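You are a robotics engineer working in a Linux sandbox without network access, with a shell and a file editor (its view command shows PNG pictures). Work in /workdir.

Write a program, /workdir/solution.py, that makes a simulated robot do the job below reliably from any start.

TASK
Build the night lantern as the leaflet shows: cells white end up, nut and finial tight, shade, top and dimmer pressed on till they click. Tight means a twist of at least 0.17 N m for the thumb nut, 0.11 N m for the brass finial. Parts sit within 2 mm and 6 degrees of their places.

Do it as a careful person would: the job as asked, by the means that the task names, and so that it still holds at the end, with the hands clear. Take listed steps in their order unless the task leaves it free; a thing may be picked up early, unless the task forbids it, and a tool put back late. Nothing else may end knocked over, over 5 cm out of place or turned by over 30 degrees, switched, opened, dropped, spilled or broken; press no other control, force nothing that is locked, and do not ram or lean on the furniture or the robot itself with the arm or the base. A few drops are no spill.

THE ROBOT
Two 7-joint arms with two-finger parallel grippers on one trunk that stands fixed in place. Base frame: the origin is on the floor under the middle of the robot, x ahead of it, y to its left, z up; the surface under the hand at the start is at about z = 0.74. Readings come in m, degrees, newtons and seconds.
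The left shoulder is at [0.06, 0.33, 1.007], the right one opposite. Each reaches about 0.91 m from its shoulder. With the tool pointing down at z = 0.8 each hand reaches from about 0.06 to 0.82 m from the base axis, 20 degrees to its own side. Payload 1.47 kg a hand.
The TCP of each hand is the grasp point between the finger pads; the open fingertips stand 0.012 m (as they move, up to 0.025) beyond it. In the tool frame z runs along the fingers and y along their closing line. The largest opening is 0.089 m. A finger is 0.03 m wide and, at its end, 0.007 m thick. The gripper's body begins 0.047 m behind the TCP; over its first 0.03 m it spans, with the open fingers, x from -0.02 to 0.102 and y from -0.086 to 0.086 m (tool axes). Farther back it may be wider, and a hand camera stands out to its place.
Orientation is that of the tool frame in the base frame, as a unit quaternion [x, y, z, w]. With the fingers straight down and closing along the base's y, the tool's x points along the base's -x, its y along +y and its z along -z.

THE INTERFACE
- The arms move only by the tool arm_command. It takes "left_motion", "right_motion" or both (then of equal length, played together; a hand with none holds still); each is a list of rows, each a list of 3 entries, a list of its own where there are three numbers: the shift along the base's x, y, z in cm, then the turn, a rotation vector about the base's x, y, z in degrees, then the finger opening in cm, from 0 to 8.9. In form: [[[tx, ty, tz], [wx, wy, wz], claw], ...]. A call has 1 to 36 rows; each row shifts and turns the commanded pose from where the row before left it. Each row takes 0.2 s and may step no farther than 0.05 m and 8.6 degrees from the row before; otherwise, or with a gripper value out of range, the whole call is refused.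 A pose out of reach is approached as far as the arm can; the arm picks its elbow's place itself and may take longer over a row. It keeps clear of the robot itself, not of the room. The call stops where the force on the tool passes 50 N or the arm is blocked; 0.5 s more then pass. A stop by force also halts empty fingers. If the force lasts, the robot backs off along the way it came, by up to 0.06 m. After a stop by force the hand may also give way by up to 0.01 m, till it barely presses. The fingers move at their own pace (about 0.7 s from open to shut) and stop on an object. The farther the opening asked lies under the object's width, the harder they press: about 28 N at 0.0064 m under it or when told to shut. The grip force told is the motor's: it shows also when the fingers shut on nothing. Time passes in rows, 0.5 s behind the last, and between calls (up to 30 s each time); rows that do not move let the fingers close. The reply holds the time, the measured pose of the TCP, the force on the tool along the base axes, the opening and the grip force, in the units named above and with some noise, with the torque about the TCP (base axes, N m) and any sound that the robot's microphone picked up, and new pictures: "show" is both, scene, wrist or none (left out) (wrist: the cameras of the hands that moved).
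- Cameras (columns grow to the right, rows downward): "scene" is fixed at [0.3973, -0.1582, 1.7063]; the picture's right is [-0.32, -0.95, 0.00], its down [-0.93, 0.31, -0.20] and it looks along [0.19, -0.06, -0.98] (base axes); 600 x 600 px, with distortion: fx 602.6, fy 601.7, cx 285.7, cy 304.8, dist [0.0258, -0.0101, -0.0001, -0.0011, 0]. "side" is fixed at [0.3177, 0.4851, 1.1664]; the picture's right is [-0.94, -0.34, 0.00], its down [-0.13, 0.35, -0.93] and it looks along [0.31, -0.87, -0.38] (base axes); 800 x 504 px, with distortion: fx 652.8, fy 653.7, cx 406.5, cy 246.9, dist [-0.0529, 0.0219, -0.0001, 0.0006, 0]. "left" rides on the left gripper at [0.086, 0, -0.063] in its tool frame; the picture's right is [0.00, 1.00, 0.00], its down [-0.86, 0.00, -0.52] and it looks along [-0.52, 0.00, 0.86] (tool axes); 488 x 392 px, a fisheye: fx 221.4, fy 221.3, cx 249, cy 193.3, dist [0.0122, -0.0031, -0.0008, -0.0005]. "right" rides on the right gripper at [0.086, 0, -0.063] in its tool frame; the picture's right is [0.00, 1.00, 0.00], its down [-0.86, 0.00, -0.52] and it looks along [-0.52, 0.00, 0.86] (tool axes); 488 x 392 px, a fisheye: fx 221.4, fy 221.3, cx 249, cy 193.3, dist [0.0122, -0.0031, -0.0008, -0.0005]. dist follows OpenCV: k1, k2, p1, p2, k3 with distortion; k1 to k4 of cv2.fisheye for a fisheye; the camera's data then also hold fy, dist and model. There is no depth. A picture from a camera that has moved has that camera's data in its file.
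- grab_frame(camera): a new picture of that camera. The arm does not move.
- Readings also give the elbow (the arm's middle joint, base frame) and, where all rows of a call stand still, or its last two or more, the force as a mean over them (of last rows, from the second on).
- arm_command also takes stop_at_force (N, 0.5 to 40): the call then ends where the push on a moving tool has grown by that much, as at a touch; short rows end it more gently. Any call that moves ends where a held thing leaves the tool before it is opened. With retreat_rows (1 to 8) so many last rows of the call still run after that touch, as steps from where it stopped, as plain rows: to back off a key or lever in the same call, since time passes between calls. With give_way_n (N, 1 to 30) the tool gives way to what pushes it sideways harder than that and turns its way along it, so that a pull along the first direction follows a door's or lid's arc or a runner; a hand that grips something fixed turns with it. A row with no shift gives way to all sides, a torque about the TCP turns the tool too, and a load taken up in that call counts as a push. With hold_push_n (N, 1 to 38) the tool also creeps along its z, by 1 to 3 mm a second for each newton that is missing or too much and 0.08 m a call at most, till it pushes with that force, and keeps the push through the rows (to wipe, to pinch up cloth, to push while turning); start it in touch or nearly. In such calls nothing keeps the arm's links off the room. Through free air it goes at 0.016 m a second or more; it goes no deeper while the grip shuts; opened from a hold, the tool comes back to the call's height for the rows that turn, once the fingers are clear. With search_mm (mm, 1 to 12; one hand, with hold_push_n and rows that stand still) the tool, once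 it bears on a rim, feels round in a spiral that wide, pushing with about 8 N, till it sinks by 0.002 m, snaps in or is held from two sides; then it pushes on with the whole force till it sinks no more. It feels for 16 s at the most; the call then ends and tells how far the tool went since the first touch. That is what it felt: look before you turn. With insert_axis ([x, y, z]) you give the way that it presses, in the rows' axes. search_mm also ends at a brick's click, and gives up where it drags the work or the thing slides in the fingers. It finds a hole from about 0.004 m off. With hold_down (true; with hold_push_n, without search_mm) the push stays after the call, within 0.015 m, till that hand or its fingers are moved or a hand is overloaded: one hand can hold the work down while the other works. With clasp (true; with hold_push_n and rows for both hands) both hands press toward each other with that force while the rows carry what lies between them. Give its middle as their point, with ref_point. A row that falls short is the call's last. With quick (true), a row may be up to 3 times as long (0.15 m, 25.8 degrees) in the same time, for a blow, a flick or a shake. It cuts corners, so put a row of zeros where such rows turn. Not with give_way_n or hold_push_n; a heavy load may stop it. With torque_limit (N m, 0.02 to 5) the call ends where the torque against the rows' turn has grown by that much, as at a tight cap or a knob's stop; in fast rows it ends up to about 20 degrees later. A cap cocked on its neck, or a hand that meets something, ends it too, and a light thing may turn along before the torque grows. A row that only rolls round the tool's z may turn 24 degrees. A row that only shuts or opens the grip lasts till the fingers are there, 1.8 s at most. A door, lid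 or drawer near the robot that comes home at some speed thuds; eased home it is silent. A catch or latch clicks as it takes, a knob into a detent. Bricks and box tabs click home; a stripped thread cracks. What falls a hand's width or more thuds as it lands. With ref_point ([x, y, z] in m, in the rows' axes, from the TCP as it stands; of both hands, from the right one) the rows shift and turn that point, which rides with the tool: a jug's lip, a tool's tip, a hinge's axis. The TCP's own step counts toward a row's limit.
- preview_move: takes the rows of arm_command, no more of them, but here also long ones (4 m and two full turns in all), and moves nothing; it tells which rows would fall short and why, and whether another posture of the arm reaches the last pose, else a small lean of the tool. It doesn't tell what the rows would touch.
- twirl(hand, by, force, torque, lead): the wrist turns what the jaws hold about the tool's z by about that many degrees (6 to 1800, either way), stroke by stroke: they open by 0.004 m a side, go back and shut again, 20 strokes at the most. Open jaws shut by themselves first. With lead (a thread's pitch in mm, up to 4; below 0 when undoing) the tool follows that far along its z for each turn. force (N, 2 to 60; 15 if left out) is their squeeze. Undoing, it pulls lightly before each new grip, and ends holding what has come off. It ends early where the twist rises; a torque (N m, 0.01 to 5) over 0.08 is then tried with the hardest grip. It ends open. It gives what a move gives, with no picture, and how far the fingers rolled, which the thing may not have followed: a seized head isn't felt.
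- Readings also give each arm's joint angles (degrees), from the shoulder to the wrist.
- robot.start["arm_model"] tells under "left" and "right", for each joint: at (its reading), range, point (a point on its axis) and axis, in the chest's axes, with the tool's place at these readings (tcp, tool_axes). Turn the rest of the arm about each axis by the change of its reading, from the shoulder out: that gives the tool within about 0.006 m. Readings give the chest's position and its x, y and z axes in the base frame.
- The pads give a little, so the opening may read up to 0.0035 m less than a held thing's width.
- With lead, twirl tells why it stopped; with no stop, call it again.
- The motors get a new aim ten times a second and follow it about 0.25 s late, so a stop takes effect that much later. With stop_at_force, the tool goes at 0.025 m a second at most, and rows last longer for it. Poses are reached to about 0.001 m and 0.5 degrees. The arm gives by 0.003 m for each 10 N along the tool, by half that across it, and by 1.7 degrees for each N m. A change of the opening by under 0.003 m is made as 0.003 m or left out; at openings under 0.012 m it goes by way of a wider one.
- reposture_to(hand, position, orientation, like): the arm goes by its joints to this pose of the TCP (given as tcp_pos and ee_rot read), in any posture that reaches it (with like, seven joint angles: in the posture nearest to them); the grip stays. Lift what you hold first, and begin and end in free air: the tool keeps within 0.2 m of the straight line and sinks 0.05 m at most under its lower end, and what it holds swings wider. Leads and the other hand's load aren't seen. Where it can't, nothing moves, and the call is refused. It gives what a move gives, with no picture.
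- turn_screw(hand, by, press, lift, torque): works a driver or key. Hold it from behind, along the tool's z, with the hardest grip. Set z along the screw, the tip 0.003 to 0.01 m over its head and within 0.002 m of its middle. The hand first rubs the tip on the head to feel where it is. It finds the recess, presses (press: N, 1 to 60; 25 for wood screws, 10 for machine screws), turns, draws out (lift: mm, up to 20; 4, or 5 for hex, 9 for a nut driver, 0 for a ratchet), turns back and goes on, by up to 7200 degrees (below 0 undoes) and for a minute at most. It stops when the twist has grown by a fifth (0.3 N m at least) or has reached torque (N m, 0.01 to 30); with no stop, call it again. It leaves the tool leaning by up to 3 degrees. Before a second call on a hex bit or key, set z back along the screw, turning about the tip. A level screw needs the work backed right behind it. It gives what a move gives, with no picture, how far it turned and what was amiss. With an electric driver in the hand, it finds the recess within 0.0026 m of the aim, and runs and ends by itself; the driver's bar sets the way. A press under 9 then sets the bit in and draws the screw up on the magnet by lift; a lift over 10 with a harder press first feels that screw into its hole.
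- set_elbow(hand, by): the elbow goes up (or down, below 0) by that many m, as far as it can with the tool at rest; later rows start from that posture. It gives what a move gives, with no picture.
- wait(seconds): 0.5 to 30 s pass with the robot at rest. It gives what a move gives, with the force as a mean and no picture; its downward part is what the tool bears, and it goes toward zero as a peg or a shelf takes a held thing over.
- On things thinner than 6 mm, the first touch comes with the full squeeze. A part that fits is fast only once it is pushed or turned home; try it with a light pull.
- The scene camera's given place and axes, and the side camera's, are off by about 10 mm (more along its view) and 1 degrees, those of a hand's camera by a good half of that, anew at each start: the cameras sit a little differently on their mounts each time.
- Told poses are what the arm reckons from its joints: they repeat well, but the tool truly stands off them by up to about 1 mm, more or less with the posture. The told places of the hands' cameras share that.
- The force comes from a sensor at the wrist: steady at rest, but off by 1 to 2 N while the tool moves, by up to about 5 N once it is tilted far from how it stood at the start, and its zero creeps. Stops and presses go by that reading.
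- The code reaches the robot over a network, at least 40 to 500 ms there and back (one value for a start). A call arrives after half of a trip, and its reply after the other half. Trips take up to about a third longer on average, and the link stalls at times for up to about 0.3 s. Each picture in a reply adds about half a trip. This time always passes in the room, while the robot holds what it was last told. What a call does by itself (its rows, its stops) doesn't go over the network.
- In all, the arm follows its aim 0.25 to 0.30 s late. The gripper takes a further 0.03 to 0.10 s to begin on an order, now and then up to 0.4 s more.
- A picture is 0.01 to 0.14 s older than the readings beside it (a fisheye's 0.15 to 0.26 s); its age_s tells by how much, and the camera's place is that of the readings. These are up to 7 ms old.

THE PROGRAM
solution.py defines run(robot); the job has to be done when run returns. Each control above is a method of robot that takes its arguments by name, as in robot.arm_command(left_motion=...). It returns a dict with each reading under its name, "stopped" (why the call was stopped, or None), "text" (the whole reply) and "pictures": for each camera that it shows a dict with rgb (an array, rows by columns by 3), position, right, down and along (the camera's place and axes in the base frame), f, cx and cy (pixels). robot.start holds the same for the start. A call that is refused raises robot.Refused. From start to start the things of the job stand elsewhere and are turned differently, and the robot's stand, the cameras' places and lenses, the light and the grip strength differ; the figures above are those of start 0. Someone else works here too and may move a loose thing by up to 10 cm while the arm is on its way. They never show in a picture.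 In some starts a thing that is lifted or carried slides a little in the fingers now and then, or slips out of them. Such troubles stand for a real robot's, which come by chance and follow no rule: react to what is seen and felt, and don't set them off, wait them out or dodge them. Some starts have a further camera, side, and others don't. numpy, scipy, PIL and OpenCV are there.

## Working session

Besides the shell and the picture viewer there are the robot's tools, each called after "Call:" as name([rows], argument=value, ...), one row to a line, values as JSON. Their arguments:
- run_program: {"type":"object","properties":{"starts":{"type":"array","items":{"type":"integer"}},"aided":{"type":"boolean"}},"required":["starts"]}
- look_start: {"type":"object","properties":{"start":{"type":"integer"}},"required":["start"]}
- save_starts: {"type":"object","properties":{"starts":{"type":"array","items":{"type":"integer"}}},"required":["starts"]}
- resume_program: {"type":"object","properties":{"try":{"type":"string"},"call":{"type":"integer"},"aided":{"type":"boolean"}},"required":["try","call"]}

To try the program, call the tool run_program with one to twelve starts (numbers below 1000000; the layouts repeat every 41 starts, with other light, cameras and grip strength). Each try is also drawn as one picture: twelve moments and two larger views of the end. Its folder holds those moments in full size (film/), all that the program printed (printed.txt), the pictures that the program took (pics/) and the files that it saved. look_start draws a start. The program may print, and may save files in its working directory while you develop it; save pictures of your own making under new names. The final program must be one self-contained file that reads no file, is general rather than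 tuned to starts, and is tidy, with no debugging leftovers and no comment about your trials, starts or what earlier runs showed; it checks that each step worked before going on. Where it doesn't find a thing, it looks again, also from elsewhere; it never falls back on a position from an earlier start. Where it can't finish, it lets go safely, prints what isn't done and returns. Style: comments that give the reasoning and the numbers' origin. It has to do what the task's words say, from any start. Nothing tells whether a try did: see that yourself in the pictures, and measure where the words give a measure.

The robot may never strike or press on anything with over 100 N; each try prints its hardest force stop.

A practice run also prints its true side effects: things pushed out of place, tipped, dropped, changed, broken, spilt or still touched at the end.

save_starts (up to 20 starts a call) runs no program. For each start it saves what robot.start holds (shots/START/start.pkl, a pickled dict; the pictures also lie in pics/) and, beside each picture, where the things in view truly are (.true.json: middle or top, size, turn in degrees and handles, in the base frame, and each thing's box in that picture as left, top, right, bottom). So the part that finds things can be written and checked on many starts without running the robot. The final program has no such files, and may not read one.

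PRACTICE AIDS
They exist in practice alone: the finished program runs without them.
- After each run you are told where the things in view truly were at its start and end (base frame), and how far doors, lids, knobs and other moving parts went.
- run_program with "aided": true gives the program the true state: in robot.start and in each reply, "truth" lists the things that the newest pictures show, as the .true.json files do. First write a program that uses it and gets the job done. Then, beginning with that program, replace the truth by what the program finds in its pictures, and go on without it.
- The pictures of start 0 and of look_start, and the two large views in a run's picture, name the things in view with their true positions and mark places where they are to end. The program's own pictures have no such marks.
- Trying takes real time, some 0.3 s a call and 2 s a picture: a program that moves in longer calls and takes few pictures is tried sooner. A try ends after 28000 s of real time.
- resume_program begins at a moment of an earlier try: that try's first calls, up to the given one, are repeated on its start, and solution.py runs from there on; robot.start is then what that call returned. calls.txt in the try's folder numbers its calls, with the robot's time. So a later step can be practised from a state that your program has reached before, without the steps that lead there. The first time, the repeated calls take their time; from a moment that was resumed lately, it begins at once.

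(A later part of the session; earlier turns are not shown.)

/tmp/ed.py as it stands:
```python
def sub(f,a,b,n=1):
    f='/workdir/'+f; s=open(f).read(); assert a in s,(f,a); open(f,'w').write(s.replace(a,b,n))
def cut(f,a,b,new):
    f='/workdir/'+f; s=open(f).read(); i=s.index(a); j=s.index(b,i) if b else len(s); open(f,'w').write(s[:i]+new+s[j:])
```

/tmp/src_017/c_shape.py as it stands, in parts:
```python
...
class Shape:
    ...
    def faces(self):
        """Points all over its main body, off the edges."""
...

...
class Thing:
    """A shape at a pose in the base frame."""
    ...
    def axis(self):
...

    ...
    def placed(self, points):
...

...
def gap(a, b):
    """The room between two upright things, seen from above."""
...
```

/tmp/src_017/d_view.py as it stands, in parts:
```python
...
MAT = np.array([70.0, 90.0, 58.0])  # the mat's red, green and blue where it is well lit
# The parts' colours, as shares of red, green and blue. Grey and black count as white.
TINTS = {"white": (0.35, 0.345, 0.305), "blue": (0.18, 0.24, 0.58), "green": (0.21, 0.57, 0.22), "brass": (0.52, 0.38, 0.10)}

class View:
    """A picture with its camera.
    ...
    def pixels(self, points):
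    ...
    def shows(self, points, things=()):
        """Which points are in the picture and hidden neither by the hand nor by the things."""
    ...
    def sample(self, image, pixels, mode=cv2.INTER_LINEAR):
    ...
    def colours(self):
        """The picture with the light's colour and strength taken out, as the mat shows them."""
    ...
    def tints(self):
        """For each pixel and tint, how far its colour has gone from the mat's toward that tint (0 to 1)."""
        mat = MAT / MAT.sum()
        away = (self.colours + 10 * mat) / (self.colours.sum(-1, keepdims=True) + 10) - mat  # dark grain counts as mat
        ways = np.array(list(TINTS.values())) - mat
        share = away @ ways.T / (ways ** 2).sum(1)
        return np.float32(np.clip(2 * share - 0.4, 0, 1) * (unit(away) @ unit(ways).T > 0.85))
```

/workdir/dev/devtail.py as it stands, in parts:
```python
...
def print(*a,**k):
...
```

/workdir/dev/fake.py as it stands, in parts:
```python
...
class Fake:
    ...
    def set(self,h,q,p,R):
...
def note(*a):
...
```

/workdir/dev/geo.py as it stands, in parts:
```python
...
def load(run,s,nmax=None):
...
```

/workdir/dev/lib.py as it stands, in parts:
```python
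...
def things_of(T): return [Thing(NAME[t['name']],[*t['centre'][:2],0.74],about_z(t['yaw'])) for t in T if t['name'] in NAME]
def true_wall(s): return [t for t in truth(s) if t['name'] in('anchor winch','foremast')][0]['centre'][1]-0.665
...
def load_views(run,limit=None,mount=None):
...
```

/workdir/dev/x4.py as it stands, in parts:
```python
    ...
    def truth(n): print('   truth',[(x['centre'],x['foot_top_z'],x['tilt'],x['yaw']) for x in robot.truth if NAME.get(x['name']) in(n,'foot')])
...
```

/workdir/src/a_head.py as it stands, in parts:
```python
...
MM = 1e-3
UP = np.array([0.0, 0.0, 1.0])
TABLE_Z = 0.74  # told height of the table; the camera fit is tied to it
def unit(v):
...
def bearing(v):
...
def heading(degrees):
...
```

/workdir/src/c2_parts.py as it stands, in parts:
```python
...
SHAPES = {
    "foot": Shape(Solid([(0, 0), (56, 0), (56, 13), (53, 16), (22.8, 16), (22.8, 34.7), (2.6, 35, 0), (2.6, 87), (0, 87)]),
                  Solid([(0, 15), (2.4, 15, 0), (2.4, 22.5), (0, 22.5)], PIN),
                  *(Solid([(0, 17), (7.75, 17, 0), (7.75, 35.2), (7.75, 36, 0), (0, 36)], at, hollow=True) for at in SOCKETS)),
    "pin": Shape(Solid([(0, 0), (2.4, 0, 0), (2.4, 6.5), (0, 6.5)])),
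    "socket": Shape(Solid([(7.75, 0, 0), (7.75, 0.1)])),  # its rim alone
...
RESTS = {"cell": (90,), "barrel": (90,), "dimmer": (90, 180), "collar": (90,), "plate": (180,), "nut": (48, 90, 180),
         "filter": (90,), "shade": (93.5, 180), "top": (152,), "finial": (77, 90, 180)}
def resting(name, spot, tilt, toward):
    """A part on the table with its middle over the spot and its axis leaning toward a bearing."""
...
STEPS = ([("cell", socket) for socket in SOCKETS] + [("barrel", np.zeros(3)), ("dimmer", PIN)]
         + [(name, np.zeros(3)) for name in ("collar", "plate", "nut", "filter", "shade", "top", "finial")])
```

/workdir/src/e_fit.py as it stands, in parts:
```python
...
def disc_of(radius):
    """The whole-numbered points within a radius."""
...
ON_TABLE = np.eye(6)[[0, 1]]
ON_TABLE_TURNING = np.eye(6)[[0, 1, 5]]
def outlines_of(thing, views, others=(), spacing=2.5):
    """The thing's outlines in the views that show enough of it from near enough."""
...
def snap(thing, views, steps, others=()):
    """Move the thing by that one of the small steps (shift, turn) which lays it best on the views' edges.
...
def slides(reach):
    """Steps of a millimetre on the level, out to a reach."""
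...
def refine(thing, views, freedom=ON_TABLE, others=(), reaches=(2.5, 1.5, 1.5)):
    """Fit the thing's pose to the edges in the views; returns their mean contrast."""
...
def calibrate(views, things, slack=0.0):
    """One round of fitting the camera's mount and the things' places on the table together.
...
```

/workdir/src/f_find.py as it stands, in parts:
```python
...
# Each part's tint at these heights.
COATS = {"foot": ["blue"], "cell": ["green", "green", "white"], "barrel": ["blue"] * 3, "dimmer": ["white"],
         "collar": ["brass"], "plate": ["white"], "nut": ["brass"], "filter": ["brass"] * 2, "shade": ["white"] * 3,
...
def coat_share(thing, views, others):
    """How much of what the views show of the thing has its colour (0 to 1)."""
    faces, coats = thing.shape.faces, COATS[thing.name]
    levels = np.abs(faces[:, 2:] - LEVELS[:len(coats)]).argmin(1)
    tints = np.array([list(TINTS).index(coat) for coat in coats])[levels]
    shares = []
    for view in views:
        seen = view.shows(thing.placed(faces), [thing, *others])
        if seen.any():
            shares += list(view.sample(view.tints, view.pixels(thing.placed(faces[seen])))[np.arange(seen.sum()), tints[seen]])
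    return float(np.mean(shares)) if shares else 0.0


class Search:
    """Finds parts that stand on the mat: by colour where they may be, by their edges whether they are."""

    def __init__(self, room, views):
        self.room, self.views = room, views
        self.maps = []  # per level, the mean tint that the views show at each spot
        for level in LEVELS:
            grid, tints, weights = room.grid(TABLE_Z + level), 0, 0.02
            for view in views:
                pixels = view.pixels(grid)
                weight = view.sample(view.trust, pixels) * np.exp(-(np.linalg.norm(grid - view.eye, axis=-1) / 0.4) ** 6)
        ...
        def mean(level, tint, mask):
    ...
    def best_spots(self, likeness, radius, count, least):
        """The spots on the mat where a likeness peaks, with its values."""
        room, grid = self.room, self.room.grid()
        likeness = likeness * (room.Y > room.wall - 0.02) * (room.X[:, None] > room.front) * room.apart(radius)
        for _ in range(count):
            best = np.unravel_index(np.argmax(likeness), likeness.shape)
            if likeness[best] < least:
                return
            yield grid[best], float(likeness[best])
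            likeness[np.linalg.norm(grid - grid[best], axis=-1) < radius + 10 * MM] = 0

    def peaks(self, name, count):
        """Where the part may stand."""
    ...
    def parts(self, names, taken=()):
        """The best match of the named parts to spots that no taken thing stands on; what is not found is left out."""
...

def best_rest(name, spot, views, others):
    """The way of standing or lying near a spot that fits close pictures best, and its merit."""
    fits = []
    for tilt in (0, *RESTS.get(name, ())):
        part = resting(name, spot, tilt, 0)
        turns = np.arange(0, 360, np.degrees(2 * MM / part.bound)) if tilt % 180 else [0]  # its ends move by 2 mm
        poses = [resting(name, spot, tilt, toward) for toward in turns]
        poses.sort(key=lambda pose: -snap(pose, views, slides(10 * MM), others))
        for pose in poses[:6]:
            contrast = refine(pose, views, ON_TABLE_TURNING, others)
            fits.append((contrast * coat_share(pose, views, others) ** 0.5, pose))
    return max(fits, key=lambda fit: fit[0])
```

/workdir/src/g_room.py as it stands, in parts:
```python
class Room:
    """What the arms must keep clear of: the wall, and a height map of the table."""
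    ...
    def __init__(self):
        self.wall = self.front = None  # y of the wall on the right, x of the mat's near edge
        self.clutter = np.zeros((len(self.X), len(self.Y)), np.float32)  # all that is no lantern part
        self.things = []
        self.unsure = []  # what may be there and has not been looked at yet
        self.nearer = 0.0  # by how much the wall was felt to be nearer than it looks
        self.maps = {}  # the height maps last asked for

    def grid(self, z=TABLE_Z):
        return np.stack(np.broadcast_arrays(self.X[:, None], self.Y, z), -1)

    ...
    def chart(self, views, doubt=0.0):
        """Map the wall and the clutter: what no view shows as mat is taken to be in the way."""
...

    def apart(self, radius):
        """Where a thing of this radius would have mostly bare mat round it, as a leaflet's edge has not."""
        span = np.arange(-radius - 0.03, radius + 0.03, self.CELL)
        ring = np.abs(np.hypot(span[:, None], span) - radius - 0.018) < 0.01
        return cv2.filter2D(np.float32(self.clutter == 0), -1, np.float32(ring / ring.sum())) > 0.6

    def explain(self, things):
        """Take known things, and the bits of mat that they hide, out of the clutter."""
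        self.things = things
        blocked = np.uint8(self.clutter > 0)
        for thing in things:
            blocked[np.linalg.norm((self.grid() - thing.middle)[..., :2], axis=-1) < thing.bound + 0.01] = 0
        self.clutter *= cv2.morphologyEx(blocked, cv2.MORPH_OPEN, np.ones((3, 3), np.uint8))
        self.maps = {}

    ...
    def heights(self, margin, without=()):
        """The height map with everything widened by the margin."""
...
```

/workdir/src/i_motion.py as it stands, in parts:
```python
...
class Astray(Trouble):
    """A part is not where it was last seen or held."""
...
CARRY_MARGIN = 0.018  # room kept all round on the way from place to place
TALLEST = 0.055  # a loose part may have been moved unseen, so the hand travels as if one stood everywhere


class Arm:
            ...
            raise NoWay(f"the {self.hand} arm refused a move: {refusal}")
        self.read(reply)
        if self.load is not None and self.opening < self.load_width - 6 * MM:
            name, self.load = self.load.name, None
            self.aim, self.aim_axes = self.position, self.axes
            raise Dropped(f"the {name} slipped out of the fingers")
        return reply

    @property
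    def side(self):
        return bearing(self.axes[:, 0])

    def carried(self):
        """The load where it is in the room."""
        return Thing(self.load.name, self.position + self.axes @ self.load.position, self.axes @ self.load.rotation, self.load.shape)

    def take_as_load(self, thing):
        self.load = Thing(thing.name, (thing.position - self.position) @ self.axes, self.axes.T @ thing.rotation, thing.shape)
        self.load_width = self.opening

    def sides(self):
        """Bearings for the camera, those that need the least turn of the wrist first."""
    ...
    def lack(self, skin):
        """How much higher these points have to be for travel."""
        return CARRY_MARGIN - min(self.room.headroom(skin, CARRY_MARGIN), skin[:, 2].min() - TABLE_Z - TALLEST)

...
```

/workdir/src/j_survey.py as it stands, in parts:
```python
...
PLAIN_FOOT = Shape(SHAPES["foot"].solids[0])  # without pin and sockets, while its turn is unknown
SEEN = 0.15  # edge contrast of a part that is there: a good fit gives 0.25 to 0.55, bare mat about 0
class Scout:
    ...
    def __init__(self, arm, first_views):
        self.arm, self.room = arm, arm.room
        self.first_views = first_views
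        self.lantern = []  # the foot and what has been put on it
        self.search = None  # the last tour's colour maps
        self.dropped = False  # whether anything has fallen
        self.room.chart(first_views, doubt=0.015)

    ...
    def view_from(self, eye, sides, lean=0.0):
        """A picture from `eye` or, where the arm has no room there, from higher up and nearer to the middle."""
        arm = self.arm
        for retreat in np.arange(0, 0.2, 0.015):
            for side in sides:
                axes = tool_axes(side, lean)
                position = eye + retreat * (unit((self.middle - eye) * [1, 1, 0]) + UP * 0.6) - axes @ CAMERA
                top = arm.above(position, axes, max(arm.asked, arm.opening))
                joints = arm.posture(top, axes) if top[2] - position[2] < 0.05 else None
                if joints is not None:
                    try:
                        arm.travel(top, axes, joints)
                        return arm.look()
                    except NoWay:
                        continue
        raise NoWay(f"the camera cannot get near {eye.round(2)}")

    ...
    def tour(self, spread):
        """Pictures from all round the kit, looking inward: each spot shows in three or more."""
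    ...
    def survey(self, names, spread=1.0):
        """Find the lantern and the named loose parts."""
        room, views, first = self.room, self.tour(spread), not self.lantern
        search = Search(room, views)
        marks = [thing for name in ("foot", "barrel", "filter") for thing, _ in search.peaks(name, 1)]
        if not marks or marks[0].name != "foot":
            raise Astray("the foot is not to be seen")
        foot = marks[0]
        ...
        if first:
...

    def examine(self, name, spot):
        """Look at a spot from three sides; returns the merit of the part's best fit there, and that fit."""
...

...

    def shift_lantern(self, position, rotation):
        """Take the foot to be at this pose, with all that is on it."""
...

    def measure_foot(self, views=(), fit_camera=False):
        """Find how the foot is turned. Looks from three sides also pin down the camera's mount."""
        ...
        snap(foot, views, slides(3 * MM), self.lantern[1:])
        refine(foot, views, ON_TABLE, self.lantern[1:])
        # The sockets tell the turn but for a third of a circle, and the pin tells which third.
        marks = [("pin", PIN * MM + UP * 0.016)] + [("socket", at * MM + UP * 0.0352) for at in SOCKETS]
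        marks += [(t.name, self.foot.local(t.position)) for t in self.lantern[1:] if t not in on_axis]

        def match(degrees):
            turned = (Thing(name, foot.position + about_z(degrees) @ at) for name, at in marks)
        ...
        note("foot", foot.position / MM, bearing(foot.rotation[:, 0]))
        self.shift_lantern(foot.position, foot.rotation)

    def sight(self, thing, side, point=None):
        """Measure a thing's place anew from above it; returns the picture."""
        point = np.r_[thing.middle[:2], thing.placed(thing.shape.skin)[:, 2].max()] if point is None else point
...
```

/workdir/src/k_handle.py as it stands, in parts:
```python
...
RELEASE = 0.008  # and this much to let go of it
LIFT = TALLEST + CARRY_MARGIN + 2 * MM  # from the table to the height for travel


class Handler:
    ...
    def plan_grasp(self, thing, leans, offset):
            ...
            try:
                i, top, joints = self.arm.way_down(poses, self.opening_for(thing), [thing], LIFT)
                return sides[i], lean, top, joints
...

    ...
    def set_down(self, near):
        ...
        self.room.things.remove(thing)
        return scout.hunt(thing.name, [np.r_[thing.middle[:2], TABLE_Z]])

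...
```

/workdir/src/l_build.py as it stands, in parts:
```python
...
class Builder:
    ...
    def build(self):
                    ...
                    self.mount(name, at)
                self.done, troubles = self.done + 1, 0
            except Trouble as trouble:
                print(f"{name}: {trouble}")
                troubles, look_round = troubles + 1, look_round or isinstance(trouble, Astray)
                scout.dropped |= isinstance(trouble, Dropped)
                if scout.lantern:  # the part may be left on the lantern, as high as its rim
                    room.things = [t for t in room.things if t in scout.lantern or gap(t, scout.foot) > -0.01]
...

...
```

View /workdir/view/a.png

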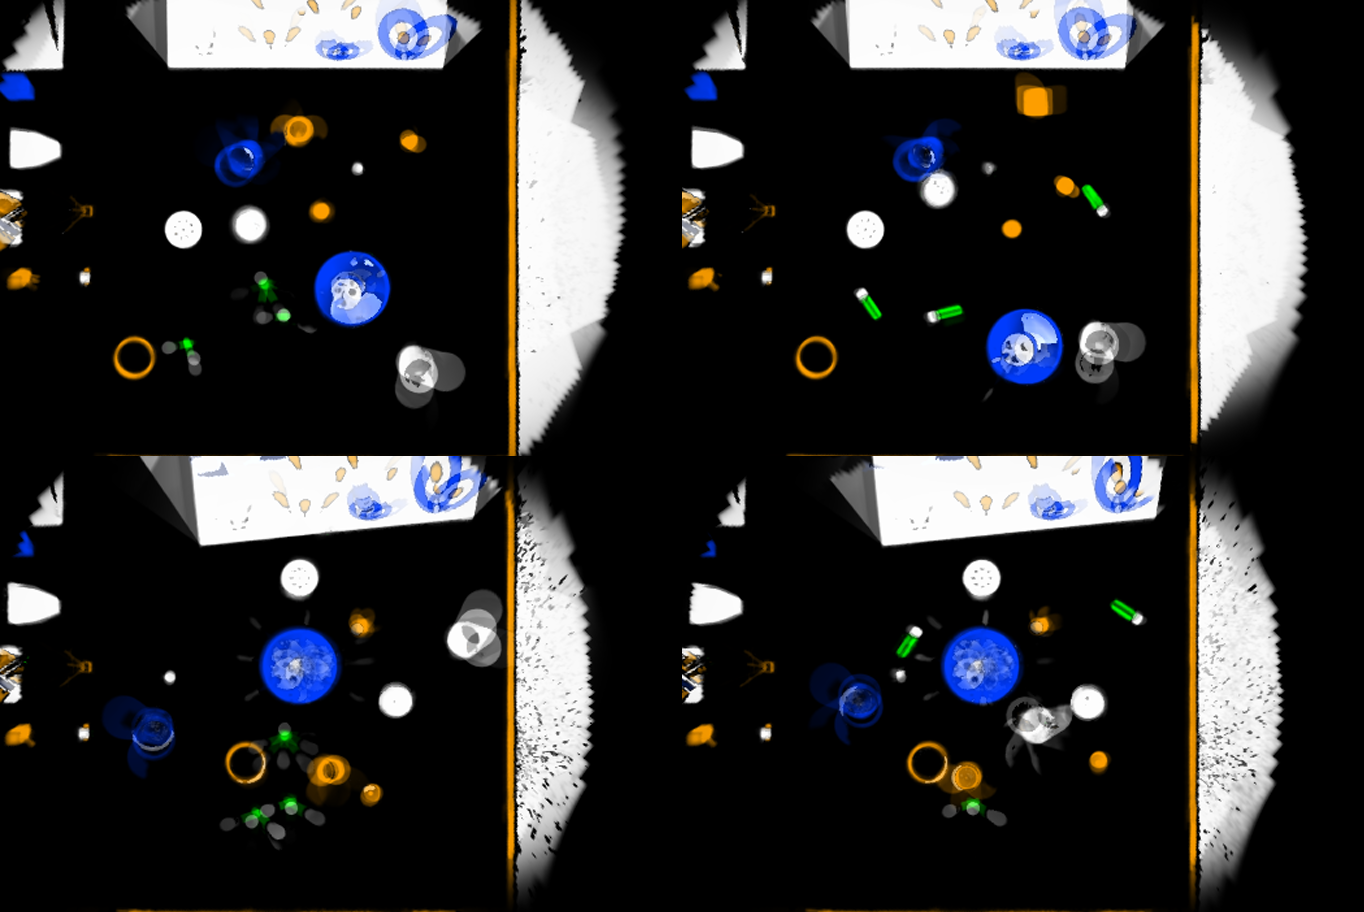

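```bash
cd /workdir; export OMP_NUM_THREADS=1 OPENBLAS_NUM_THREADS=1; cat > /tmp/mk.py <<'E'
# cache: first tour (8 views), true things, calibrated mount for each logged run
import sys,time; sys.path.insert(0,'/workdir/dev')
from lib import *
import os
out={}
for run in sorted(glob.glob('/workdir/runs/01[4-7]_start*'))+sorted(glob.glob('/workdir/runs/019_start*')):
    if not os.path.exists(run+'/log.pkl'): continue
    s,st,views,mount=load_views(run,11)
    if s in out: continue
    th=things_of(truth(s)); 
    for sl in (0.02,0.008,0,0,0): calibrate(views[:8],th,sl)
    out[s]=(mount,[(v.picture,v.hand) for v in views],[(t.name,t.position,t.rotation) for t in th]); print(s,len(views),mount/MM,len(th))
pickle.dump(out,open('/tmp/tours.pkl','wb'))
E
python3 /tmp/mk.py
cat > /tmp/dc.py <<'E'
import sys,time; sys.path.insert(0,'/workdir/dev')
from lib import *
D=pickle.load(open('/tmp/tours.pkl','rb'))
for s,(mount,vs,th) in D.items():
    th=[Thing(*t) for t in th]; d=[t for t in th if t.name=='dimmer']
    if not d: continue
    d=d[0]; row=[]
    for p,h in vs[:8]:
        v=View(p,mount,h); P=d.placed(np.array([[0,0,0.015],[0.003,0,0.015],[-0.003,0,0.015],[0,0.003,0.015],[0,-0.003,0.015]]))
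        if v.shows(P,[t for t in th if t is not d]).all() and np.linalg.norm(v.eye-d.middle)<0.36:
            c=v.sample(v.colours,v.pixels(P)).mean(0); row.append(c.round().astype(int).tolist())
    print(s,row)
E
python3 /tmp/dc.py
```

```text
17 8 [ 0.15 -0.72 -5.88  6.44 11.63 -4.31] 13
2 8 [-3.96  2.47  9.29  3.12 10.5  -5.23] 13
6 8 [ 4.6   4.13  0.06 -5.82 11.79  4.34] 13
8 8 [  0.54  -6.14 -11.29   5.2   -6.93 -11.24] 13
13 8 [ 0.45  6.78 -7.56 -0.74  6.27  1.73] 13
14 8 [ -0.71   0.85  11.64 -10.09   2.96  -6.87] 13
20 8 [-0.52 -1.97  2.35  0.32 -2.55 -2.83] 13
24 8 [  0.88  -4.22  -7.02  -9.62 -15.28  -7.47] 13
25 8 [ -1.7    0.23 -10.64   1.49   3.31   7.66] 13
27 8 [ 4.18 -5.41 -7.41  1.59 -8.16 -6.12] 13
28 8 [ 7.26 -1.85  7.53 -1.15  5.83  8.75] 13
11 11 [-0.1   1.38  0.46 -3.77 -0.61 10.03] 13
16 11 [  5.19  -4.11 -13.71  -3.21   3.01   6.08] 13
18 11 [ 4.9   4.68  5.31  3.15 -2.7   6.56] 13
17 [[12, 12, 8], [43, 43, 39], [62, 62, 59], [95, 94, 87], [23, 22, 19]]
2 [[52, 51, 48], [73, 72, 68], [62, 61, 58], [55, 56, 51], [14, 15, 10], [20, 21, 17]]
6 [[15, 14, 11], [17, 16, 14], [42, 41, 38]]
8 [[15, 14, 11], [50, 49, 45], [35, 35, 31]]
13 [[35, 36, 32], [31, 31, 28], [42, 42, 39]]
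14 [[46, 45, 43], [47, 48, 44], [56, 57, 52], [67, 68, 64], [56, 56, 52], [14, 14, 10], [14, 13, 9], [13, 13, 10]]
20 [[36, 36, 34], [45, 46, 42], [58, 58, 54], [63, 64, 58], [13, 13, 10], [14, 14, 9], [16, 16, 12], [17, 17, 14]]
24 [[35, 36, 33], [41, 41, 38], [30, 31, 28]]
25 [[56, 55, 52], [56, 55, 52], [62, 60, 58]]
27 [[39, 39, 36], [46, 46, 43]]
28 [[43, 44, 41], [76, 76, 71], [87, 85, 81], [57, 55, 53]]
11 [[12, 11, 7], [45, 46, 42], [76, 75, 72], [75, 74, 69], [12, 12, 6]]
16 [[60, 59, 56], [106, 104, 97], [19, 19, 15]]
18 [[43, 44, 40], [86, 84, 79], [90, 88, 84], [58, 57, 54]]
```

```bash
cd /workdir; export OMP_NUM_THREADS=1 OPENBLAS_NUM_THREADS=1; cp -r src /tmp/src_019; cat > /tmp/e1.py <<'E'
import sys; sys.path.insert(0,'/tmp')
from ed import *
# black tint
sub('src/d_view.py','''# The parts' colours, as shares of red, green and blue. Grey and black count as white.
TINTS = {"white": (0.35, 0.345, 0.305), "blue": (0.18, 0.24, 0.58), "green": (0.21, 0.57, 0.22), "brass": (0.52, 0.38, 0.10)}''',
'''# The parts' colours, as shares of red, green and blue. Any grey counts as white, dark grey as black too.
TINTS = {"white": (0.35, 0.345, 0.305), "blue": (0.18, 0.24, 0.58), "green": (0.21, 0.57, 0.22),
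         "brass": (0.52, 0.38, 0.10), "black": (0.35, 0.345, 0.305)}''')
sub('src/d_view.py','''        return np.float32(np.clip(2 * share - 0.4, 0, 1) * (unit(away) @ unit(ways).T > 0.85))
''','''        tints = np.float32(np.clip(2 * share - 0.4, 0, 1) * (unit(away) @ unit(ways).T > 0.85))
        tints[..., -1] *= np.clip((140 - self.colours[..., 1]) / 40, 0, 1)  # the dimmer is no brighter than 105
        return tints
''')
sub('src/f_find.py','"dimmer": ["white"]','"dimmer": ["black"]')
cut('src/f_find.py','    shares = []\n','\n\nclass Search','''    coated, weight = 0.0, 1e-6
    for view in views:
        seen = view.shows(thing.placed(faces), [thing, *others])
        if seen.any():
            pixels = view.pixels(thing.placed(faces[seen]))
            trust = view.sample(view.trust, pixels)[:]
            coated += trust @ view.sample(view.tints, pixels)[np.arange(seen.sum()), tints[seen]]
            weight += trust.sum()
    return float(coated / weight)
''')
sub('src/f_find.py','pixels)[:]','pixels)')
E
python3 /tmp/e1.py; cat > /tmp/ex5.py <<'E'
import sys,time; sys.path.insert(0,'/workdir/dev')
from lib import *
D=pickle.load(open('/tmp/tours.pkl','rb'))
names=[n for n,_ in STEPS]
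for s,(mount,vs,th) in list(D.items())[int(sys.argv[1])::2]:
    th=[Thing(*t) for t in th]; views=[View(p,mount,h) for p,h in vs[:8]]
    room=Room(); room.chart(views); S=Search(room,views)
    foot=S.peaks('foot',1)[0][0]
    found=S.parts(names,[foot])
    err=[(p.name,round(min(np.linalg.norm(p.position-t.position) for t in th if t.name==p.name)/MM)) for p in found]
    d=[t for t in th if t.name=='dimmer'][0]
    print(s,len(found),[e for e in err if e[1]>2],'dimmer',[('*' if np.linalg.norm(t.position-d.position)<0.008 else '')+str(round(v,2)) for t,v in S.peaks('dimmer',8)])
E
python3 /tmp/ex5.py 0 > /tmp/o1 & python3 /tmp/ex5.py 1 > /tmp/o2; wait; cat /tmp/o1 /tmp/o2
```

```text
17 12 [] dimmer ['0.84', '*0.73', '0.62', '0.58', '0.57', '0.55', '0.54', '0.5']
6 12 [] dimmer ['0.83', '*0.68', '0.54', '0.52', '0.49', '0.49', '0.45', '0.42']
13 12 [] dimmer ['0.82', '*0.82', '0.63', '0.56', '0.54', '0.48', '0.48', '0.48']
20 12 [] dimmer ['0.82', '*0.66', '0.58', '0.57', '0.48', '0.47', '0.46', '0.44']
25 12 [] dimmer ['*0.84', '0.83', '0.59', '0.56', '0.53', '0.52', '0.52', '0.51']
28 12 [] dimmer ['0.83', '*0.79', '0.53', '0.47', '0.47', '0.45', '0.45', '0.42']
16 12 [] dimmer ['0.82', '*0.77', '0.6', '0.55', '0.46', '0.44', '0.43', '0.42']
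2 12 [] dimmer ['0.83', '*0.61', '0.56', '0.53', '0.53', '0.52', '0.5', '0.47']
8 12 [] dimmer ['0.81', '0.72', '*0.69', '0.59', '0.56', '0.55', '0.52', '0.5']
14 12 [] dimmer ['0.8', '*0.61', '0.53', '0.52', '0.48', '0.47', '0.45', '0.45']
24 12 [] dimmer ['0.81', '*0.8', '0.76', '0.56', '0.54', '0.52', '0.47', '0.45']
27 12 [] dimmer ['*0.82', '0.81', '0.52', '0.51', '0.49', '0.47', '0.47', '0.46']
11 12 [] dimmer ['0.8', '0.69', '*0.64', '0.59', '0.55', '0.44', '0.44', '0.44']
18 12 [] dimmer ['*0.86', '0.83', '0.62', '0.61', '0.55', '0.5', '0.49', '0.49']
```

```bash
cd /workdir; export OMP_NUM_THREADS=1 OPENBLAS_NUM_THREADS=1; cat > /tmp/ex6.py <<'E'
import sys,time; sys.path.insert(0,'/workdir/dev')
from lib import *
D=pickle.load(open('/tmp/tours.pkl','rb'))
names=[n for n,_ in STEPS]
for s,(mount,vs,th) in list(D.items())[int(sys.argv[1])::2]:
    th=[Thing(*t) for t in th]; views=[View(p,mount,h) for p,h in vs[:8]]
    room=Room(); room.chart(views); S=Search(room,views)
    foot=S.peaks('foot',1)[0][0]; row=[]
    for name in dict.fromkeys(names):
        good,other,foreign=[],[],[]
        for t,v in S.peaks(name,names.count(name)+7):
            if gap(t,foot)<-0.004: continue
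            snap(t,views,slides(5*MM)); sc=refine(t,views,others=[foot])*v**0.5
            near=min(th,key=lambda x:gap(x,t))
            if near.name==name and np.linalg.norm(near.position-t.position)<0.005: good.append(sc)
            elif gap(near,t)<0: other.append((round(sc,2),near.name))
            else: foreign.append((round(sc,2),(t.position[:2]/MM).round().tolist()))
        f=max(foreign,default=(0,)); o=max(other,default=(0,))
        if f[0]>0.11 or min(good,default=0)<0.21 or o[0]>0.8*min(good,default=0): row.append(f'{name} {min(good,default=0):.2f} o{o} f{f}')
    print(s,round(room.wall,3),*row,sep='\n    ')
E
python3 /tmp/ex6.py 0 > /tmp/o1 & python3 /tmp/ex6.py 1 > /tmp/o2; wait; cat /tmp/o1 /tmp/o2
```

```text
17
    -0.547
    dimmer 0.26 o(0.07, 'plate') f(0.13, [523.0, 114.0])
    plate 0.32 o(0.27, 'top') f(0.11, [869.0, 172.0])
    nut 0.32 o(0.15, 'finial') f(0.13, [526.0, 214.0])
    top 0.38 o(0.28, 'plate') f(0.19, [863.0, 168.0])
    finial 0.28 o(0.22, 'nut') f(0.13, [532.0, 206.0])
6
    -0.547
    dimmer 0.25 o(0.01, 'top') f(0.12, [475.0, 115.0])
    plate 0.35 o(0.31, 'top') f(0.13, [824.0, 172.0])
    nut 0.33 o(0.1, 'finial') f(0.13, [479.0, 213.0])
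    top 0.36 o(0.29, 'plate') f(0.18, [817.0, 168.0])
    finial 0.25 o(0.16, 'nut') f(0.15, [485.0, 205.0])
13
    -0.497
    dimmer 0.28 o(0.05, 'top') f(0.13, [474.0, 165.0])
    nut 0.33 o(0.11, 'finial') f(0.12, [477.0, 264.0])
    top 0.35 o(0.26, 'plate') f(0.13, [822.0, 220.0])
    finial 0.24 o(0.19, 'nut') f(0.13, [483.0, 257.0])
20
    -0.497
    dimmer 0.21 o(0.02, 'top') f(0.13, [523.0, 165.0])
    plate 0.33 o(0.26, 'top') f(0.2, [861.0, 219.0])
    nut 0.32 o(0.21, 'finial') f(0.15, [526.0, 264.0])
    top 0.44 o(0.27, 'plate') f(0.24, [863.0, 216.0])
    finial 0.35 o(0.16, 'nut') f(0.13, [532.0, 257.0])
25
    -0.547
    dimmer 0.33 o(0.06, 'top') f(0.14, [526.0, 117.0])
    plate 0.36 o(0.22, 'top') f(0.15, [871.0, 170.0])
    nut 0.32 o(0.15, 'finial') f(0.15, [527.0, 213.0])
    top 0.37 o(0.32, 'plate') f(0.22, [864.0, 164.0])
28
    -0.499
    cell 0.20 o(0.01, 'shade') f(0.01, [790.0, -100.0])
    plate 0.36 o(0.23, 'top') f(0.13, [815.0, 212.0])
    top 0.34 o(0.32, 'plate') f(0.29, [815.0, 217.0])
16
    -0.497
    dimmer 0.27 o(0.06, 'shade') f(0.13, [476.0, 167.0])
    nut 0.32 o(0.21, 'finial') f(0.14, [477.0, 264.0])
    top 0.32 o(0.31, 'plate') f(0.11, [673.0, 219.0])
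    finial 0.31 o(0.12, 'nut') f(0.13, [484.0, 256.0])
2
    -0.547
    dimmer 0.23 o(0.05, 'shade') f(0.12, [573.0, 116.0])
    plate 0.37 o(0.19, 'top') f(0.13, [913.0, 164.0])
    nut 0.31 o(0.18, 'finial') f(0.18, [574.0, 217.0])
    top 0.35 o(0.31, 'plate') f(0.26, [911.0, 169.0])
    finial 0.26 o(0.14, 'nut') f(0.15, [582.0, 207.0])
8
    -0.545
    dimmer 0.28 o(0.02, 'top') f(0.13, [577.0, 118.0])
    nut 0.33 o(0.13, 'finial') f(0.14, [575.0, 218.0])
    top 0.40 o(0.35, 'plate') f(0.16, [914.0, 167.0])
14
    -0.497
    dimmer 0.24 o(0.05, 'top') f(0.12, [599.0, 274.0])
    plate 0.39 o(0.23, 'top') f(0.17, [817.0, 215.0])
    nut 0.32 o(0.17, 'finial') f(0.14, [477.0, 265.0])
    finial 0.31 o(0.11, 'nut') f(0.13, [484.0, 255.0])
24
    -0.497
    dimmer 0.34 o(0.03, 'plate') f(0.12, [526.0, 167.0])
    plate 0.29 o(0.3, 'top') f(0.13, [872.0, 224.0])
    top 0.35 o(0.25, 'plate') f(0.16, [865.0, 217.0])
27
    -0.495
    dimmer 0.31 o(0.05, 'shade') f(0.13, [477.0, 168.0])
    plate 0.30 o(0.31, 'top') f(0.12, [824.0, 225.0])
    nut 0.30 o(0.16, 'finial') f(0.12, [477.0, 267.0])
    top 0.38 o(0.21, 'plate') f(0.19, [817.0, 222.0])
11
    -0.495
    dimmer 0.24 o(0.04, 'top') f(0.12, [475.0, 166.0])
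    nut 0.24 o(0.17, 'finial') f(0.13, [477.0, 266.0])
    finial 0.28 o(0.12, 'nut') f(0.14, [485.0, 258.0])
18
    -0.495
    dimmer 0.30 o(0.05, 'top') f(0.12, [600.0, 275.0])
    plate 0.31 o(0.2, 'top') f(0.19, [816.0, 227.0])
    nut 0.28 o(0.11, 'finial') f(0.12, [478.0, 266.0])
    top 0.36 o(0.27, 'plate') f(0.15, [823.0, 219.0])
    finial 0.21 o(0.16, 'nut') f(0.14, [485.0, 256.0])
```

```bash
cd /workdir; export OMP_NUM_THREADS=1 OPENBLAS_NUM_THREADS=1; cat > /tmp/ex7.py <<'E'
import sys,time; sys.path.insert(0,'/workdir/dev')
from lib import *
rows=[]
for s in range(30):
    T=truth(s); th=things_of(T)
    try: w=true_wall(s)
    except: continue
    a=[t for t in T if t['name']=='anchor winch']
    if not a: continue
    x0=a[0]['centre'][0]
    P=np.array([t.position[:2] for t in th]); rel=P-[x0,w]
    print(s,len(th),round(x0,3),round(w,3),rel.min(0),rel.max(0),'reach',np.linalg.norm(P-[0.06,-0.33],axis=1).max().round(3),'mid',np.linalg.norm(rel-[0.07,0.34],axis=1).max().round(3))
E
python3 /tmp/ex7.py
```

```text
0 13 0.525 -0.55 [-0.11  0.09] [0.23 0.52] reach 0.743 mid 0.268
1 13 0.525 -0.5 [-0.1   0.11] [0.22 0.62] reach 0.813 mid 0.317
2 13 0.575 -0.55 [-0.08  0.1 ] [0.23 0.61] reach 0.826 mid 0.303
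3 13 0.475 -0.5 [-0.09  0.11] [0.25 0.6 ] reach 0.739 mid 0.288
4 13 0.475 -0.6 [-0.13  0.09] [0.27 0.57] reach 0.745 mid 0.304
5 13 0.475 -0.5 [-0.11  0.1 ] [0.25 0.56] reach 0.712 mid 0.257
6 13 0.475 -0.55 [-0.13  0.07] [0.26 0.58] reach 0.716 mid 0.286
7 13 0.525 -0.55 [-0.15  0.07] [0.23 0.6 ] reach 0.722 mid 0.309
8 13 0.575 -0.55 [-0.15  0.08] [0.26 0.56] reach 0.827 mid 0.278
9 13 0.475 -0.55 [-0.12  0.06] [0.2 0.6] reach 0.616 mid 0.286
10 13 0.475 -0.5 [-0.1   0.09] [0.23 0.59] reach 0.77 mid 0.299
11 13 0.475 -0.5 [-0.07  0.07] [0.26 0.56] reach 0.684 mid 0.27
12 13 0.475 -0.55 [-0.08  0.11] [0.25 0.62] reach 0.736 mid 0.311
13 13 0.475 -0.5 [-0.03  0.07] [0.23 0.58] reach 0.73 mid 0.269
14 13 0.475 -0.5 [-0.1   0.17] [0.29 0.55] reach 0.798 mid 0.301
15 13 0.525 -0.55 [-0.08  0.14] [0.25 0.6 ] reach 0.761 mid 0.288
16 13 0.475 -0.5 [-0.13  0.16] [0.22 0.59] reach 0.663 mid 0.318
17 13 0.525 -0.55 [-0.1   0.03] [0.24 0.49] reach 0.732 mid 0.311
18 13 0.475 -0.5 [-0.12  0.08] [0.24 0.56] reach 0.673 mid 0.269
19 13 0.475 -0.5 [-0.09  0.09] [0.22 0.61] reach 0.76 mid 0.3
20 13 0.525 -0.5 [-0.15  0.15] [0.24 0.57] reach 0.764 mid 0.257
21 13 0.575 -0.5 [-0.1   0.08] [0.22 0.57] reach 0.8 mid 0.262
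22 13 0.475 -0.6 [-0.1  0.1] [0.23 0.57] reach 0.695 mid 0.27
23 13 0.475 -0.55 [-0.07  0.07] [0.23 0.5 ] reach 0.664 mid 0.287
24 13 0.525 -0.5 [-0.16  0.15] [0.28 0.54] reach 0.747 mid 0.27
25 13 0.525 -0.55 [-0.12  0.09] [0.23 0.58] reach 0.692 mid 0.27
26 13 0.475 -0.5 [-0.09  0.16] [0.24 0.62] reach 0.796 mid 0.33
27 13 0.475 -0.5 [-0.12  0.06] [0.26 0.62] reach 0.808 mid 0.336
28 13 0.475 -0.5 [-0.12  0.19] [0.26 0.62] reach 0.787 mid 0.322
29 13 0.475 -0.5 [-0.08  0.1 ] [0.22 0.65] reach 0.758 mid 0.329
```

```bash
cd /workdir; export OMP_NUM_THREADS=1 OPENBLAS_NUM_THREADS=1; grep -n "TALLEST\|LIFT\|\.middle\b" src/[hijkl]*.py | grep -v "thing.middle\|part.middle\|load.middle\|t.middle"; cat > /tmp/e2.py <<'E'
import sys; sys.path.insert(0,'/tmp')
from ed import *
# room: middle, foreign, tallest
sub('src/g_room.py','''        self.things = []
''','''        self.foreign = None  # where things lie that are known to belong to others
        self.things = []
        # A loose thing may have been moved unseen, so the hand travels as if the tallest stood everywhere.
        self.tallest = SHAPES["foot"].height
''')
sub('src/g_room.py','''    def grid(self, z=TABLE_Z):''','''    @property
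    def middle(self):
        """The middle of the clear part of the mat, between the wall, the leaflet and the other kit."""
        return np.array([self.front + 0.355, self.wall + 0.34, TABLE_Z])

    def grid(self, z=TABLE_Z):''')
cut('src/g_room.py','    def apart(self, radius):','    def explain','''    def likely(self, radius):
        """How likely each spot is to hold a lantern part of this radius (0 to 1).

        It would have mostly bare mat round it, as a leaflet's edge has not. The clear part of
        the mat reaches 0.34 m from its middle; beyond that the other kit begins."""
        span = np.arange(-radius - 0.03, radius + 0.03, self.CELL)
        ring = np.abs(np.hypot(span[:, None], span) - radius - 0.018) < 0.01
        apart = cv2.filter2D(np.float32(self.clutter == 0), -1, np.float32(ring / ring.sum())) > 0.6
        apart &= (self.Y > self.wall - 0.02) & (self.X[:, None] > self.front)
        if self.foreign is not None:
            apart &= ~self.foreign
        return apart * np.exp(-(np.linalg.norm(self.grid() - self.middle, axis=-1) / 0.42) ** 8)

''')
sub('src/f_find.py','''        room, grid = self.room, self.room.grid()
        likeness = likeness * (room.Y > room.wall - 0.02) * (room.X[:, None] > room.front) * room.apart(radius)
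''','''        grid, likeness = self.room.grid(), likeness * self.room.likely(radius)
''')
sub('src/i_motion.py','''TALLEST = 0.055  # a loose part may have been moved unseen, so the hand travels as if one stood everywhere
''','')
sub('src/i_motion.py','TABLE_Z - TALLEST','TABLE_Z - self.room.tallest')
sub('src/k_handle.py','''LIFT = TALLEST + CARRY_MARGIN + 2 * MM  # from the table to the height for travel
''','')
sub('src/k_handle.py','[thing], LIFT)','[thing], self.room.tallest + CARRY_MARGIN + 2 * MM)')
cut('src/j_survey.py','    @property\n    def middle','    @property\n    def occluders','')
sub('src/j_survey.py','self.middle','self.room.middle',5)
sub('src/j_survey.py','''        self.dropped = False  # whether anything has fallen
''','''        self.measured = None  # where the foot stood when its turn was last measured
        self.fallen = set()  # the names of parts that have slipped out of the fingers
''')
cut('src/j_survey.py','        room, views, first = self.room','    def examine','''        room, views, first = self.room, self.tour(spread), self.measured is None
        search = Search(room, views)
        marks = [thing for name in ("foot", "barrel", "filter") for thing, _ in search.peaks(name, 1)]
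        if not marks or marks[0].name != "foot":
            raise Astray("the foot is not to be seen")
        foot = marks[0]
        foot.shape = PLAIN_FOOT
        if first:
            for slack in (0.02, 0.008, 0):  # the camera's told place is off by up to 15 mm
                calibrate(views, marks, slack)
        snap(foot, views, slides(8 * MM))
        refine(foot, views)
        self.lantern = self.lantern or [Thing("foot", foot.position)]
        self.shift_lantern(foot.position, self.foot.rotation)
        room.chart(views)
        self.search = Search(room, views)
        # From afar, a part that has fallen upside down would pass for a standing one.
        parts = [p for p in self.search.parts(names, self.lantern) if p.name not in self.fallen
                 or any(t.name == p.name and t.tilt < 5 and np.linalg.norm(t.position - p.position) < 5 * MM for t in self.loose)]
        room.explain(self.lantern + parts)
        if room.foreign is None and len(parts) == len(names):
            room.foreign = room.heights(6 * MM, without=room.things + room.unsure) > 0
        if first or np.linalg.norm(foot.position - self.measured) > 3 * MM:
            self.measure_foot(views, fit_camera=first)

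''')
cut('src/j_survey.py','    def examine','    def shift_lantern','''    def examine(self, name, spot, axis=UP):
        """Look at a spot from three sides; returns the merit of the part's best fit there, and that fit.

        The hand stays back from the spot, on the robot's side, or its shadow would fall on it."""
        away = bearing(spot - self.arm.model.shoulder)
        views = [self.view_from(spot - heading(side) * 0.06 + UP * 0.17, side + np.array([0, 25, -25]), lean=25)
                 for side in sorted(away + np.array([-100, 0, 100]), key=self.arm.wrist_turn)]
        merit, part = best_rest(name, spot, views, self.room.things, axis)
        note("examine", name, part.middle / MM, part.tilt, bearing(part.axis), merit)
        return merit, part

    def hunt(self, name, spots, axis=UP):
        """Find a part that the tour did not show standing, or that was let go with its axis at a slant."""
        fits = []
        for spot in spots:
            try:
                fits.append(self.examine(name, spot, axis))
            except NoWay:
                continue
            if fits[-1][0] > 0.2:
                break
        merit, part = max(fits, key=lambda fit: fit[0], default=(0, None))
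        if merit < 0.12:
            raise Astray(f"the {name} is not to be seen")
        self.room.explain(self.room.things + [part])
        return part

''')
sub('src/j_survey.py','''        refine(foot, views, ON_TABLE, self.lantern[1:])
''','''        refine(foot, views, ON_TABLE, self.lantern[1:])
        contrasts = [outline.contrast(disc_of(3)).max() for outline in outlines_of(foot, close, self.lantern[1:])]
        note("foot seen", contrasts)
        if min(contrasts, default=0) < SEEN:
            raise Astray("the foot is not where it was")
''')
sub('src/j_survey.py','''        self.shift_lantern(foot.position, foot.rotation)

    def sight''','''        self.shift_lantern(foot.position, foot.rotation)
        self.measured = foot.position

    def sight''')
cut('src/f_find.py','def best_rest',None,'''def best_rest(name, spot, views, others, axis):
    """The way of standing or lying near a spot that fits close pictures best, and its merit.

    Where both ends of a lying part look alike, it is taken to point the way that `axis` does."""
    fits = []
    for tilt in (0, *RESTS.get(name, ())):
        part = resting(name, spot, tilt, 0)
        turns = np.arange(0, 360, np.degrees(2 * MM / part.bound)) if tilt % 180 else [0]  # its ends move by 2 mm
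        poses = [resting(name, spot, tilt, toward) for toward in turns]
        poses.sort(key=lambda pose: -snap(pose, views, slides(10 * MM), others))
        for pose in poses[:6]:
            contrast = refine(pose, views, ON_TABLE_TURNING, others) * (1 + 0.1 * pose.axis[:2] @ axis[:2])
            fits.append((contrast * coat_share(pose, views, others) ** 0.5, pose))
    return max(fits, key=lambda fit: fit[0])
''')
sub('src/k_handle.py','[np.r_[thing.middle[:2], TABLE_Z]])','[np.r_[thing.middle[:2], TABLE_Z]], thing.axis)')
sub('src/l_build.py','''                scout.dropped |= isinstance(trouble, Dropped)
''','''                if isinstance(trouble, Dropped):
                    scout.fallen.add(name)
''')
sub('src/l_build.py','''                self.done, troubles = self.done + 1, 0
''','''                self.done, troubles = self.done + 1, 0
                room.tallest = SHAPES["shade"].height + 3 * MM  # the foot is no longer a loose thing
''')
E
python3 /tmp/e2.py; cat dev/fake.py
cat > /tmp/ex8.py <<'E'
import sys,time; sys.path.insert(0,'/workdir/dev')
from lib import *
for run in sorted(glob.glob('/workdir/runs/01[679]_start*')):
    s,st,views,mount=load_views(run,11)
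    th=things_of(truth(s))
    for sl in (0.02,0.008,0): calibrate(views[:8],th,sl)
    foot=Thing('foot',[t for t in th if t.name=='foot'][0].position,shape=PLAIN_FOOT)
    print(run,[round(float(o.contrast(disc_of(3)).max()),2) for o in outlines_of(foot,views[8:])])
E
python3 /tmp/ex8.py
```

```text
src/i_motion.py:21:TALLEST = 0.055  # a loose part may have been moved unseen, so the hand travels as if one stood everywhere
src/i_motion.py:138:        return CARRY_MARGIN - min(self.room.headroom(skin, CARRY_MARGIN), skin[:, 2].min() - TABLE_Z - TALLEST)
src/j_survey.py:42:                position = eye + retreat * (unit((self.middle - eye) * [1, 1, 0]) + UP * 0.6) - axes @ CAMERA
src/j_survey.py:59:        middle, views = self.middle, []
src/k_handle.py:5:LIFT = TALLEST + CARRY_MARGIN + 2 * MM  # from the table to the height for travel
src/k_handle.py:36:                i, top, joints = self.arm.way_down(poses, self.opening_for(thing), [thing], LIFT)
"""kinematic stand-in for the robot: tests planning and logic only"""
import sys; sys.path.insert(0,'/workdir/dev')
import lib
from lib import *
import time,copy
def base_clutter():
    try: return pickle.load(open('/tmp/clutter.pkl','rb'))
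    except Exception:
        s,st,views,mount=load_views('/workdir/runs/016_start16',8); T=things_of(truth(s))
        for slack in(0.02,0.008,0,0): calibrate(views,T,slack)
        room=Room(); room.chart(views); room.explain(T); r=(room.clutter,room.front,room.wall,origin(s)); pickle.dump(r,open('/tmp/clutter.pkl','wb')); return r
def origin(s):
    T={t['name']:t['centre'] for t in truth(s)}
    return np.array(T['anchor winch'][:2]) if 'anchor winch' in T else np.array(T['foremast'][:2])-[0.1,0]
class Fake:
    class Refused(Exception): pass
    def __init__(self,s):
        self.start=start(s); self.s=s; self.state={k:v for k,v in self.start.items() if k!='pictures'}; self.t=0; self.log=[]; self.turned=0; self.last={'time_s':0}
    def reply(self,stopped=None,text=''):
        self.log.append(0); self.last={'time_s':self.t}; return dict(self.state,stopped=stopped,text=text,right_moment=0,pictures=self.start['pictures'])
    def set(self,h,q,p,R):
        self.state.update({h+'_tcp_pos':p,h+'_ee_rot':Rotation.from_matrix(R).as_quat(),h+'_joint angles':q})
    def reposture_to(self,hand,position,orientation,like):
        self.t+=1.5+np.abs(np.array(like)-self.state[hand+'_joint angles']).max()/70
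        self.set(hand,np.array(like),np.array(position),Rotation.from_quat(orientation).as_matrix()); return self.reply()
    def arm_command(self,right_motion,show=None,stop_at_force=None,hold_push_n=None,torque_limit=None,search_mm=None):
        arm=self.b.arm; p,R,q=arm.position.copy(),arm.axes,arm.joints; stopped=None; text=''
        assert 1<=len(right_motion)<=36
        for sh,w,c in right_motion:
            assert np.linalg.norm(sh)<=5 and (np.linalg.norm(w)<=8.6 or np.linalg.norm(w)<=24 and not any(sh)) and 0<=c<=8.9001
            p=p+np.array(sh)/100; R=turn(np.radians(w))@R; self.t+=max(0.2,np.linalg.norm(sh)/2.5 if stop_at_force else 0)
            if arm.load is not None:
                f=FITS[arm.load.name]; under=p+R@arm.load.position; on=arm.load.name!='foot' and np.linalg.norm((under-self.b.scout.foot.position)[:2])<0.05
                floor=TABLE_Z+(f.seat+{'press':0.0014,'screw':0.006}.get(f.finish,0) if on else 0)
                if stop_at_force and sh[2]<0 and under[2]<floor: p[2]+=floor-under[2]; stopped='touch'
                if sh[2]>0 and f.finish=='screw' and on: p[2]-=sh[2]/100; self.turned=0
                if torque_limit:
                    self.turned+=np.linalg.norm(w)
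                    if self.turned>2160+(70 if torque_limit>0.12 else 0): stopped='torque'
                if hold_push_n and hold_push_n>=18: text='snap'
            q=arm.model.follow(q,p,R,2)[-1]
            if not arm.model.within(q,3) and not 28<q[3]<166 or np.linalg.norm(arm.model.forward(q)[2]-p)>0.002: print('   SHORT',q,p)
            if stopped: break
        self.t+=0.8; self.set('right',q,p,R)
        if c>0: self.state['right_gripper_width']=c/100
        elif arm.load is None:
            tip=p+R[:,2]*0.022; near=[t for t in self.b.room.things if np.linalg.norm((t.position-tip)[:2])<0.03 and (t not in self.b.scout.lantern or len(self.b.scout.lantern)==1)]
            self.state['right_gripper_width']=FITS[near[0].name if near else self.b.to_do[0]].width
        return self.reply(stopped,text)
def fake_survey(self,names,spread=1.0):
    if self.lantern: print('   resurvey'); self.tour(spread); return
    s=self.arm.robot.s; clutter,front,wall,o=base_clutter(); d=origin(s)-o
    self.room.clutter=cv2.warpAffine(clutter,np.float32([[1,0,round(d[1]/0.002)],[0,1,round(d[0]/0.002)]]),clutter.shape[::-1],flags=cv2.INTER_NEAREST,borderMode=cv2.BORDER_REPLICATE)
    self.room.maps={}; self.room.front,self.room.wall=front+d[0],true_wall(s)+0.003
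    T=things_of(truth(s)); self.room.things=T; self.lantern=[t for t in T if t.name=='foot']; self.tour(spread); self.measure_foot()
def fake_measure(self,views=(),fit_camera=False):
    for side in sorted((210,330,90),key=self.arm.wrist_turn): self.overhead(self.foot.position+UP*0.047,side)
Scout.survey=fake_survey; Scout.measure_foot=fake_measure
lib.coat_share=lambda *a: 0; lib.snap=lambda *a,**k: 0.3; lib.refine=lambda *a,**k: 0.3
_bare=Scout.is_bare; Scout.is_bare=lambda self,spot,radius,side: bool(self.overhead(spot+UP*0.04,side))
Arm.view_in=lambda self,reply: View(reply['pictures'][self.hand],self.mount,(self.position,self.axes,self.opening)) if 'arm_model' in reply and 'stopped' not in reply or not self.robot.log else 1
_over=Scout.overhead
def over(self,point,side):
    v=_over(self,point,side); eye=self.arm.position+self.arm.axes@CAMERA; off=np.linalg.norm((eye-point)[:2])
    if off>0.02: events.append(f'oblique {off*1e3:.0f}')
    return v
Scout.overhead=over
def note(*a):
    if a[0]=='grip' and (a[3] or a[1]=='foot'): events.append(f'{a[1]} lean {a[3]}')
    if a[0]=='stroke': strokes.append(round(a[1]))
lib.note=note
def trial(s):
    global events,strokes
    events=[];strokes=[]; rb=Fake(s); t0=time.process_time(); b=rb.b=Builder(rb)
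    try: b.build(); b.withdraw()
    except Trouble as e: print('   END',e)
    print(s,'left',b.to_do,'calls',len(rb.log),'t',round(rb.t),'cpu',round(time.process_time()-t0,1),'strokes',len(strokes),events,flush=True)
if __name__=='__main__':
    for s in sys.argv[1:]: trial(int(s))
/workdir/runs/016_start11 [0.5, 0.41, 0.4]
/workdir/runs/016_start16 [0.45, 0.42, 0.41]
/workdir/runs/017_start11 [0.5, 0.4, 0.38]
/workdir/runs/017_start17 [0.49, 0.45, 0.41]
/workdir/runs/017_start2 [0.42, 0.34, 0.35]
/workdir/runs/017_start6 [0.33, 0.37, 0.38]
/workdir/runs/019_start16 [-0.0, -0.02, -0.0]
/workdir/runs/019_start18 [0.41, 0.32, 0.33]
```

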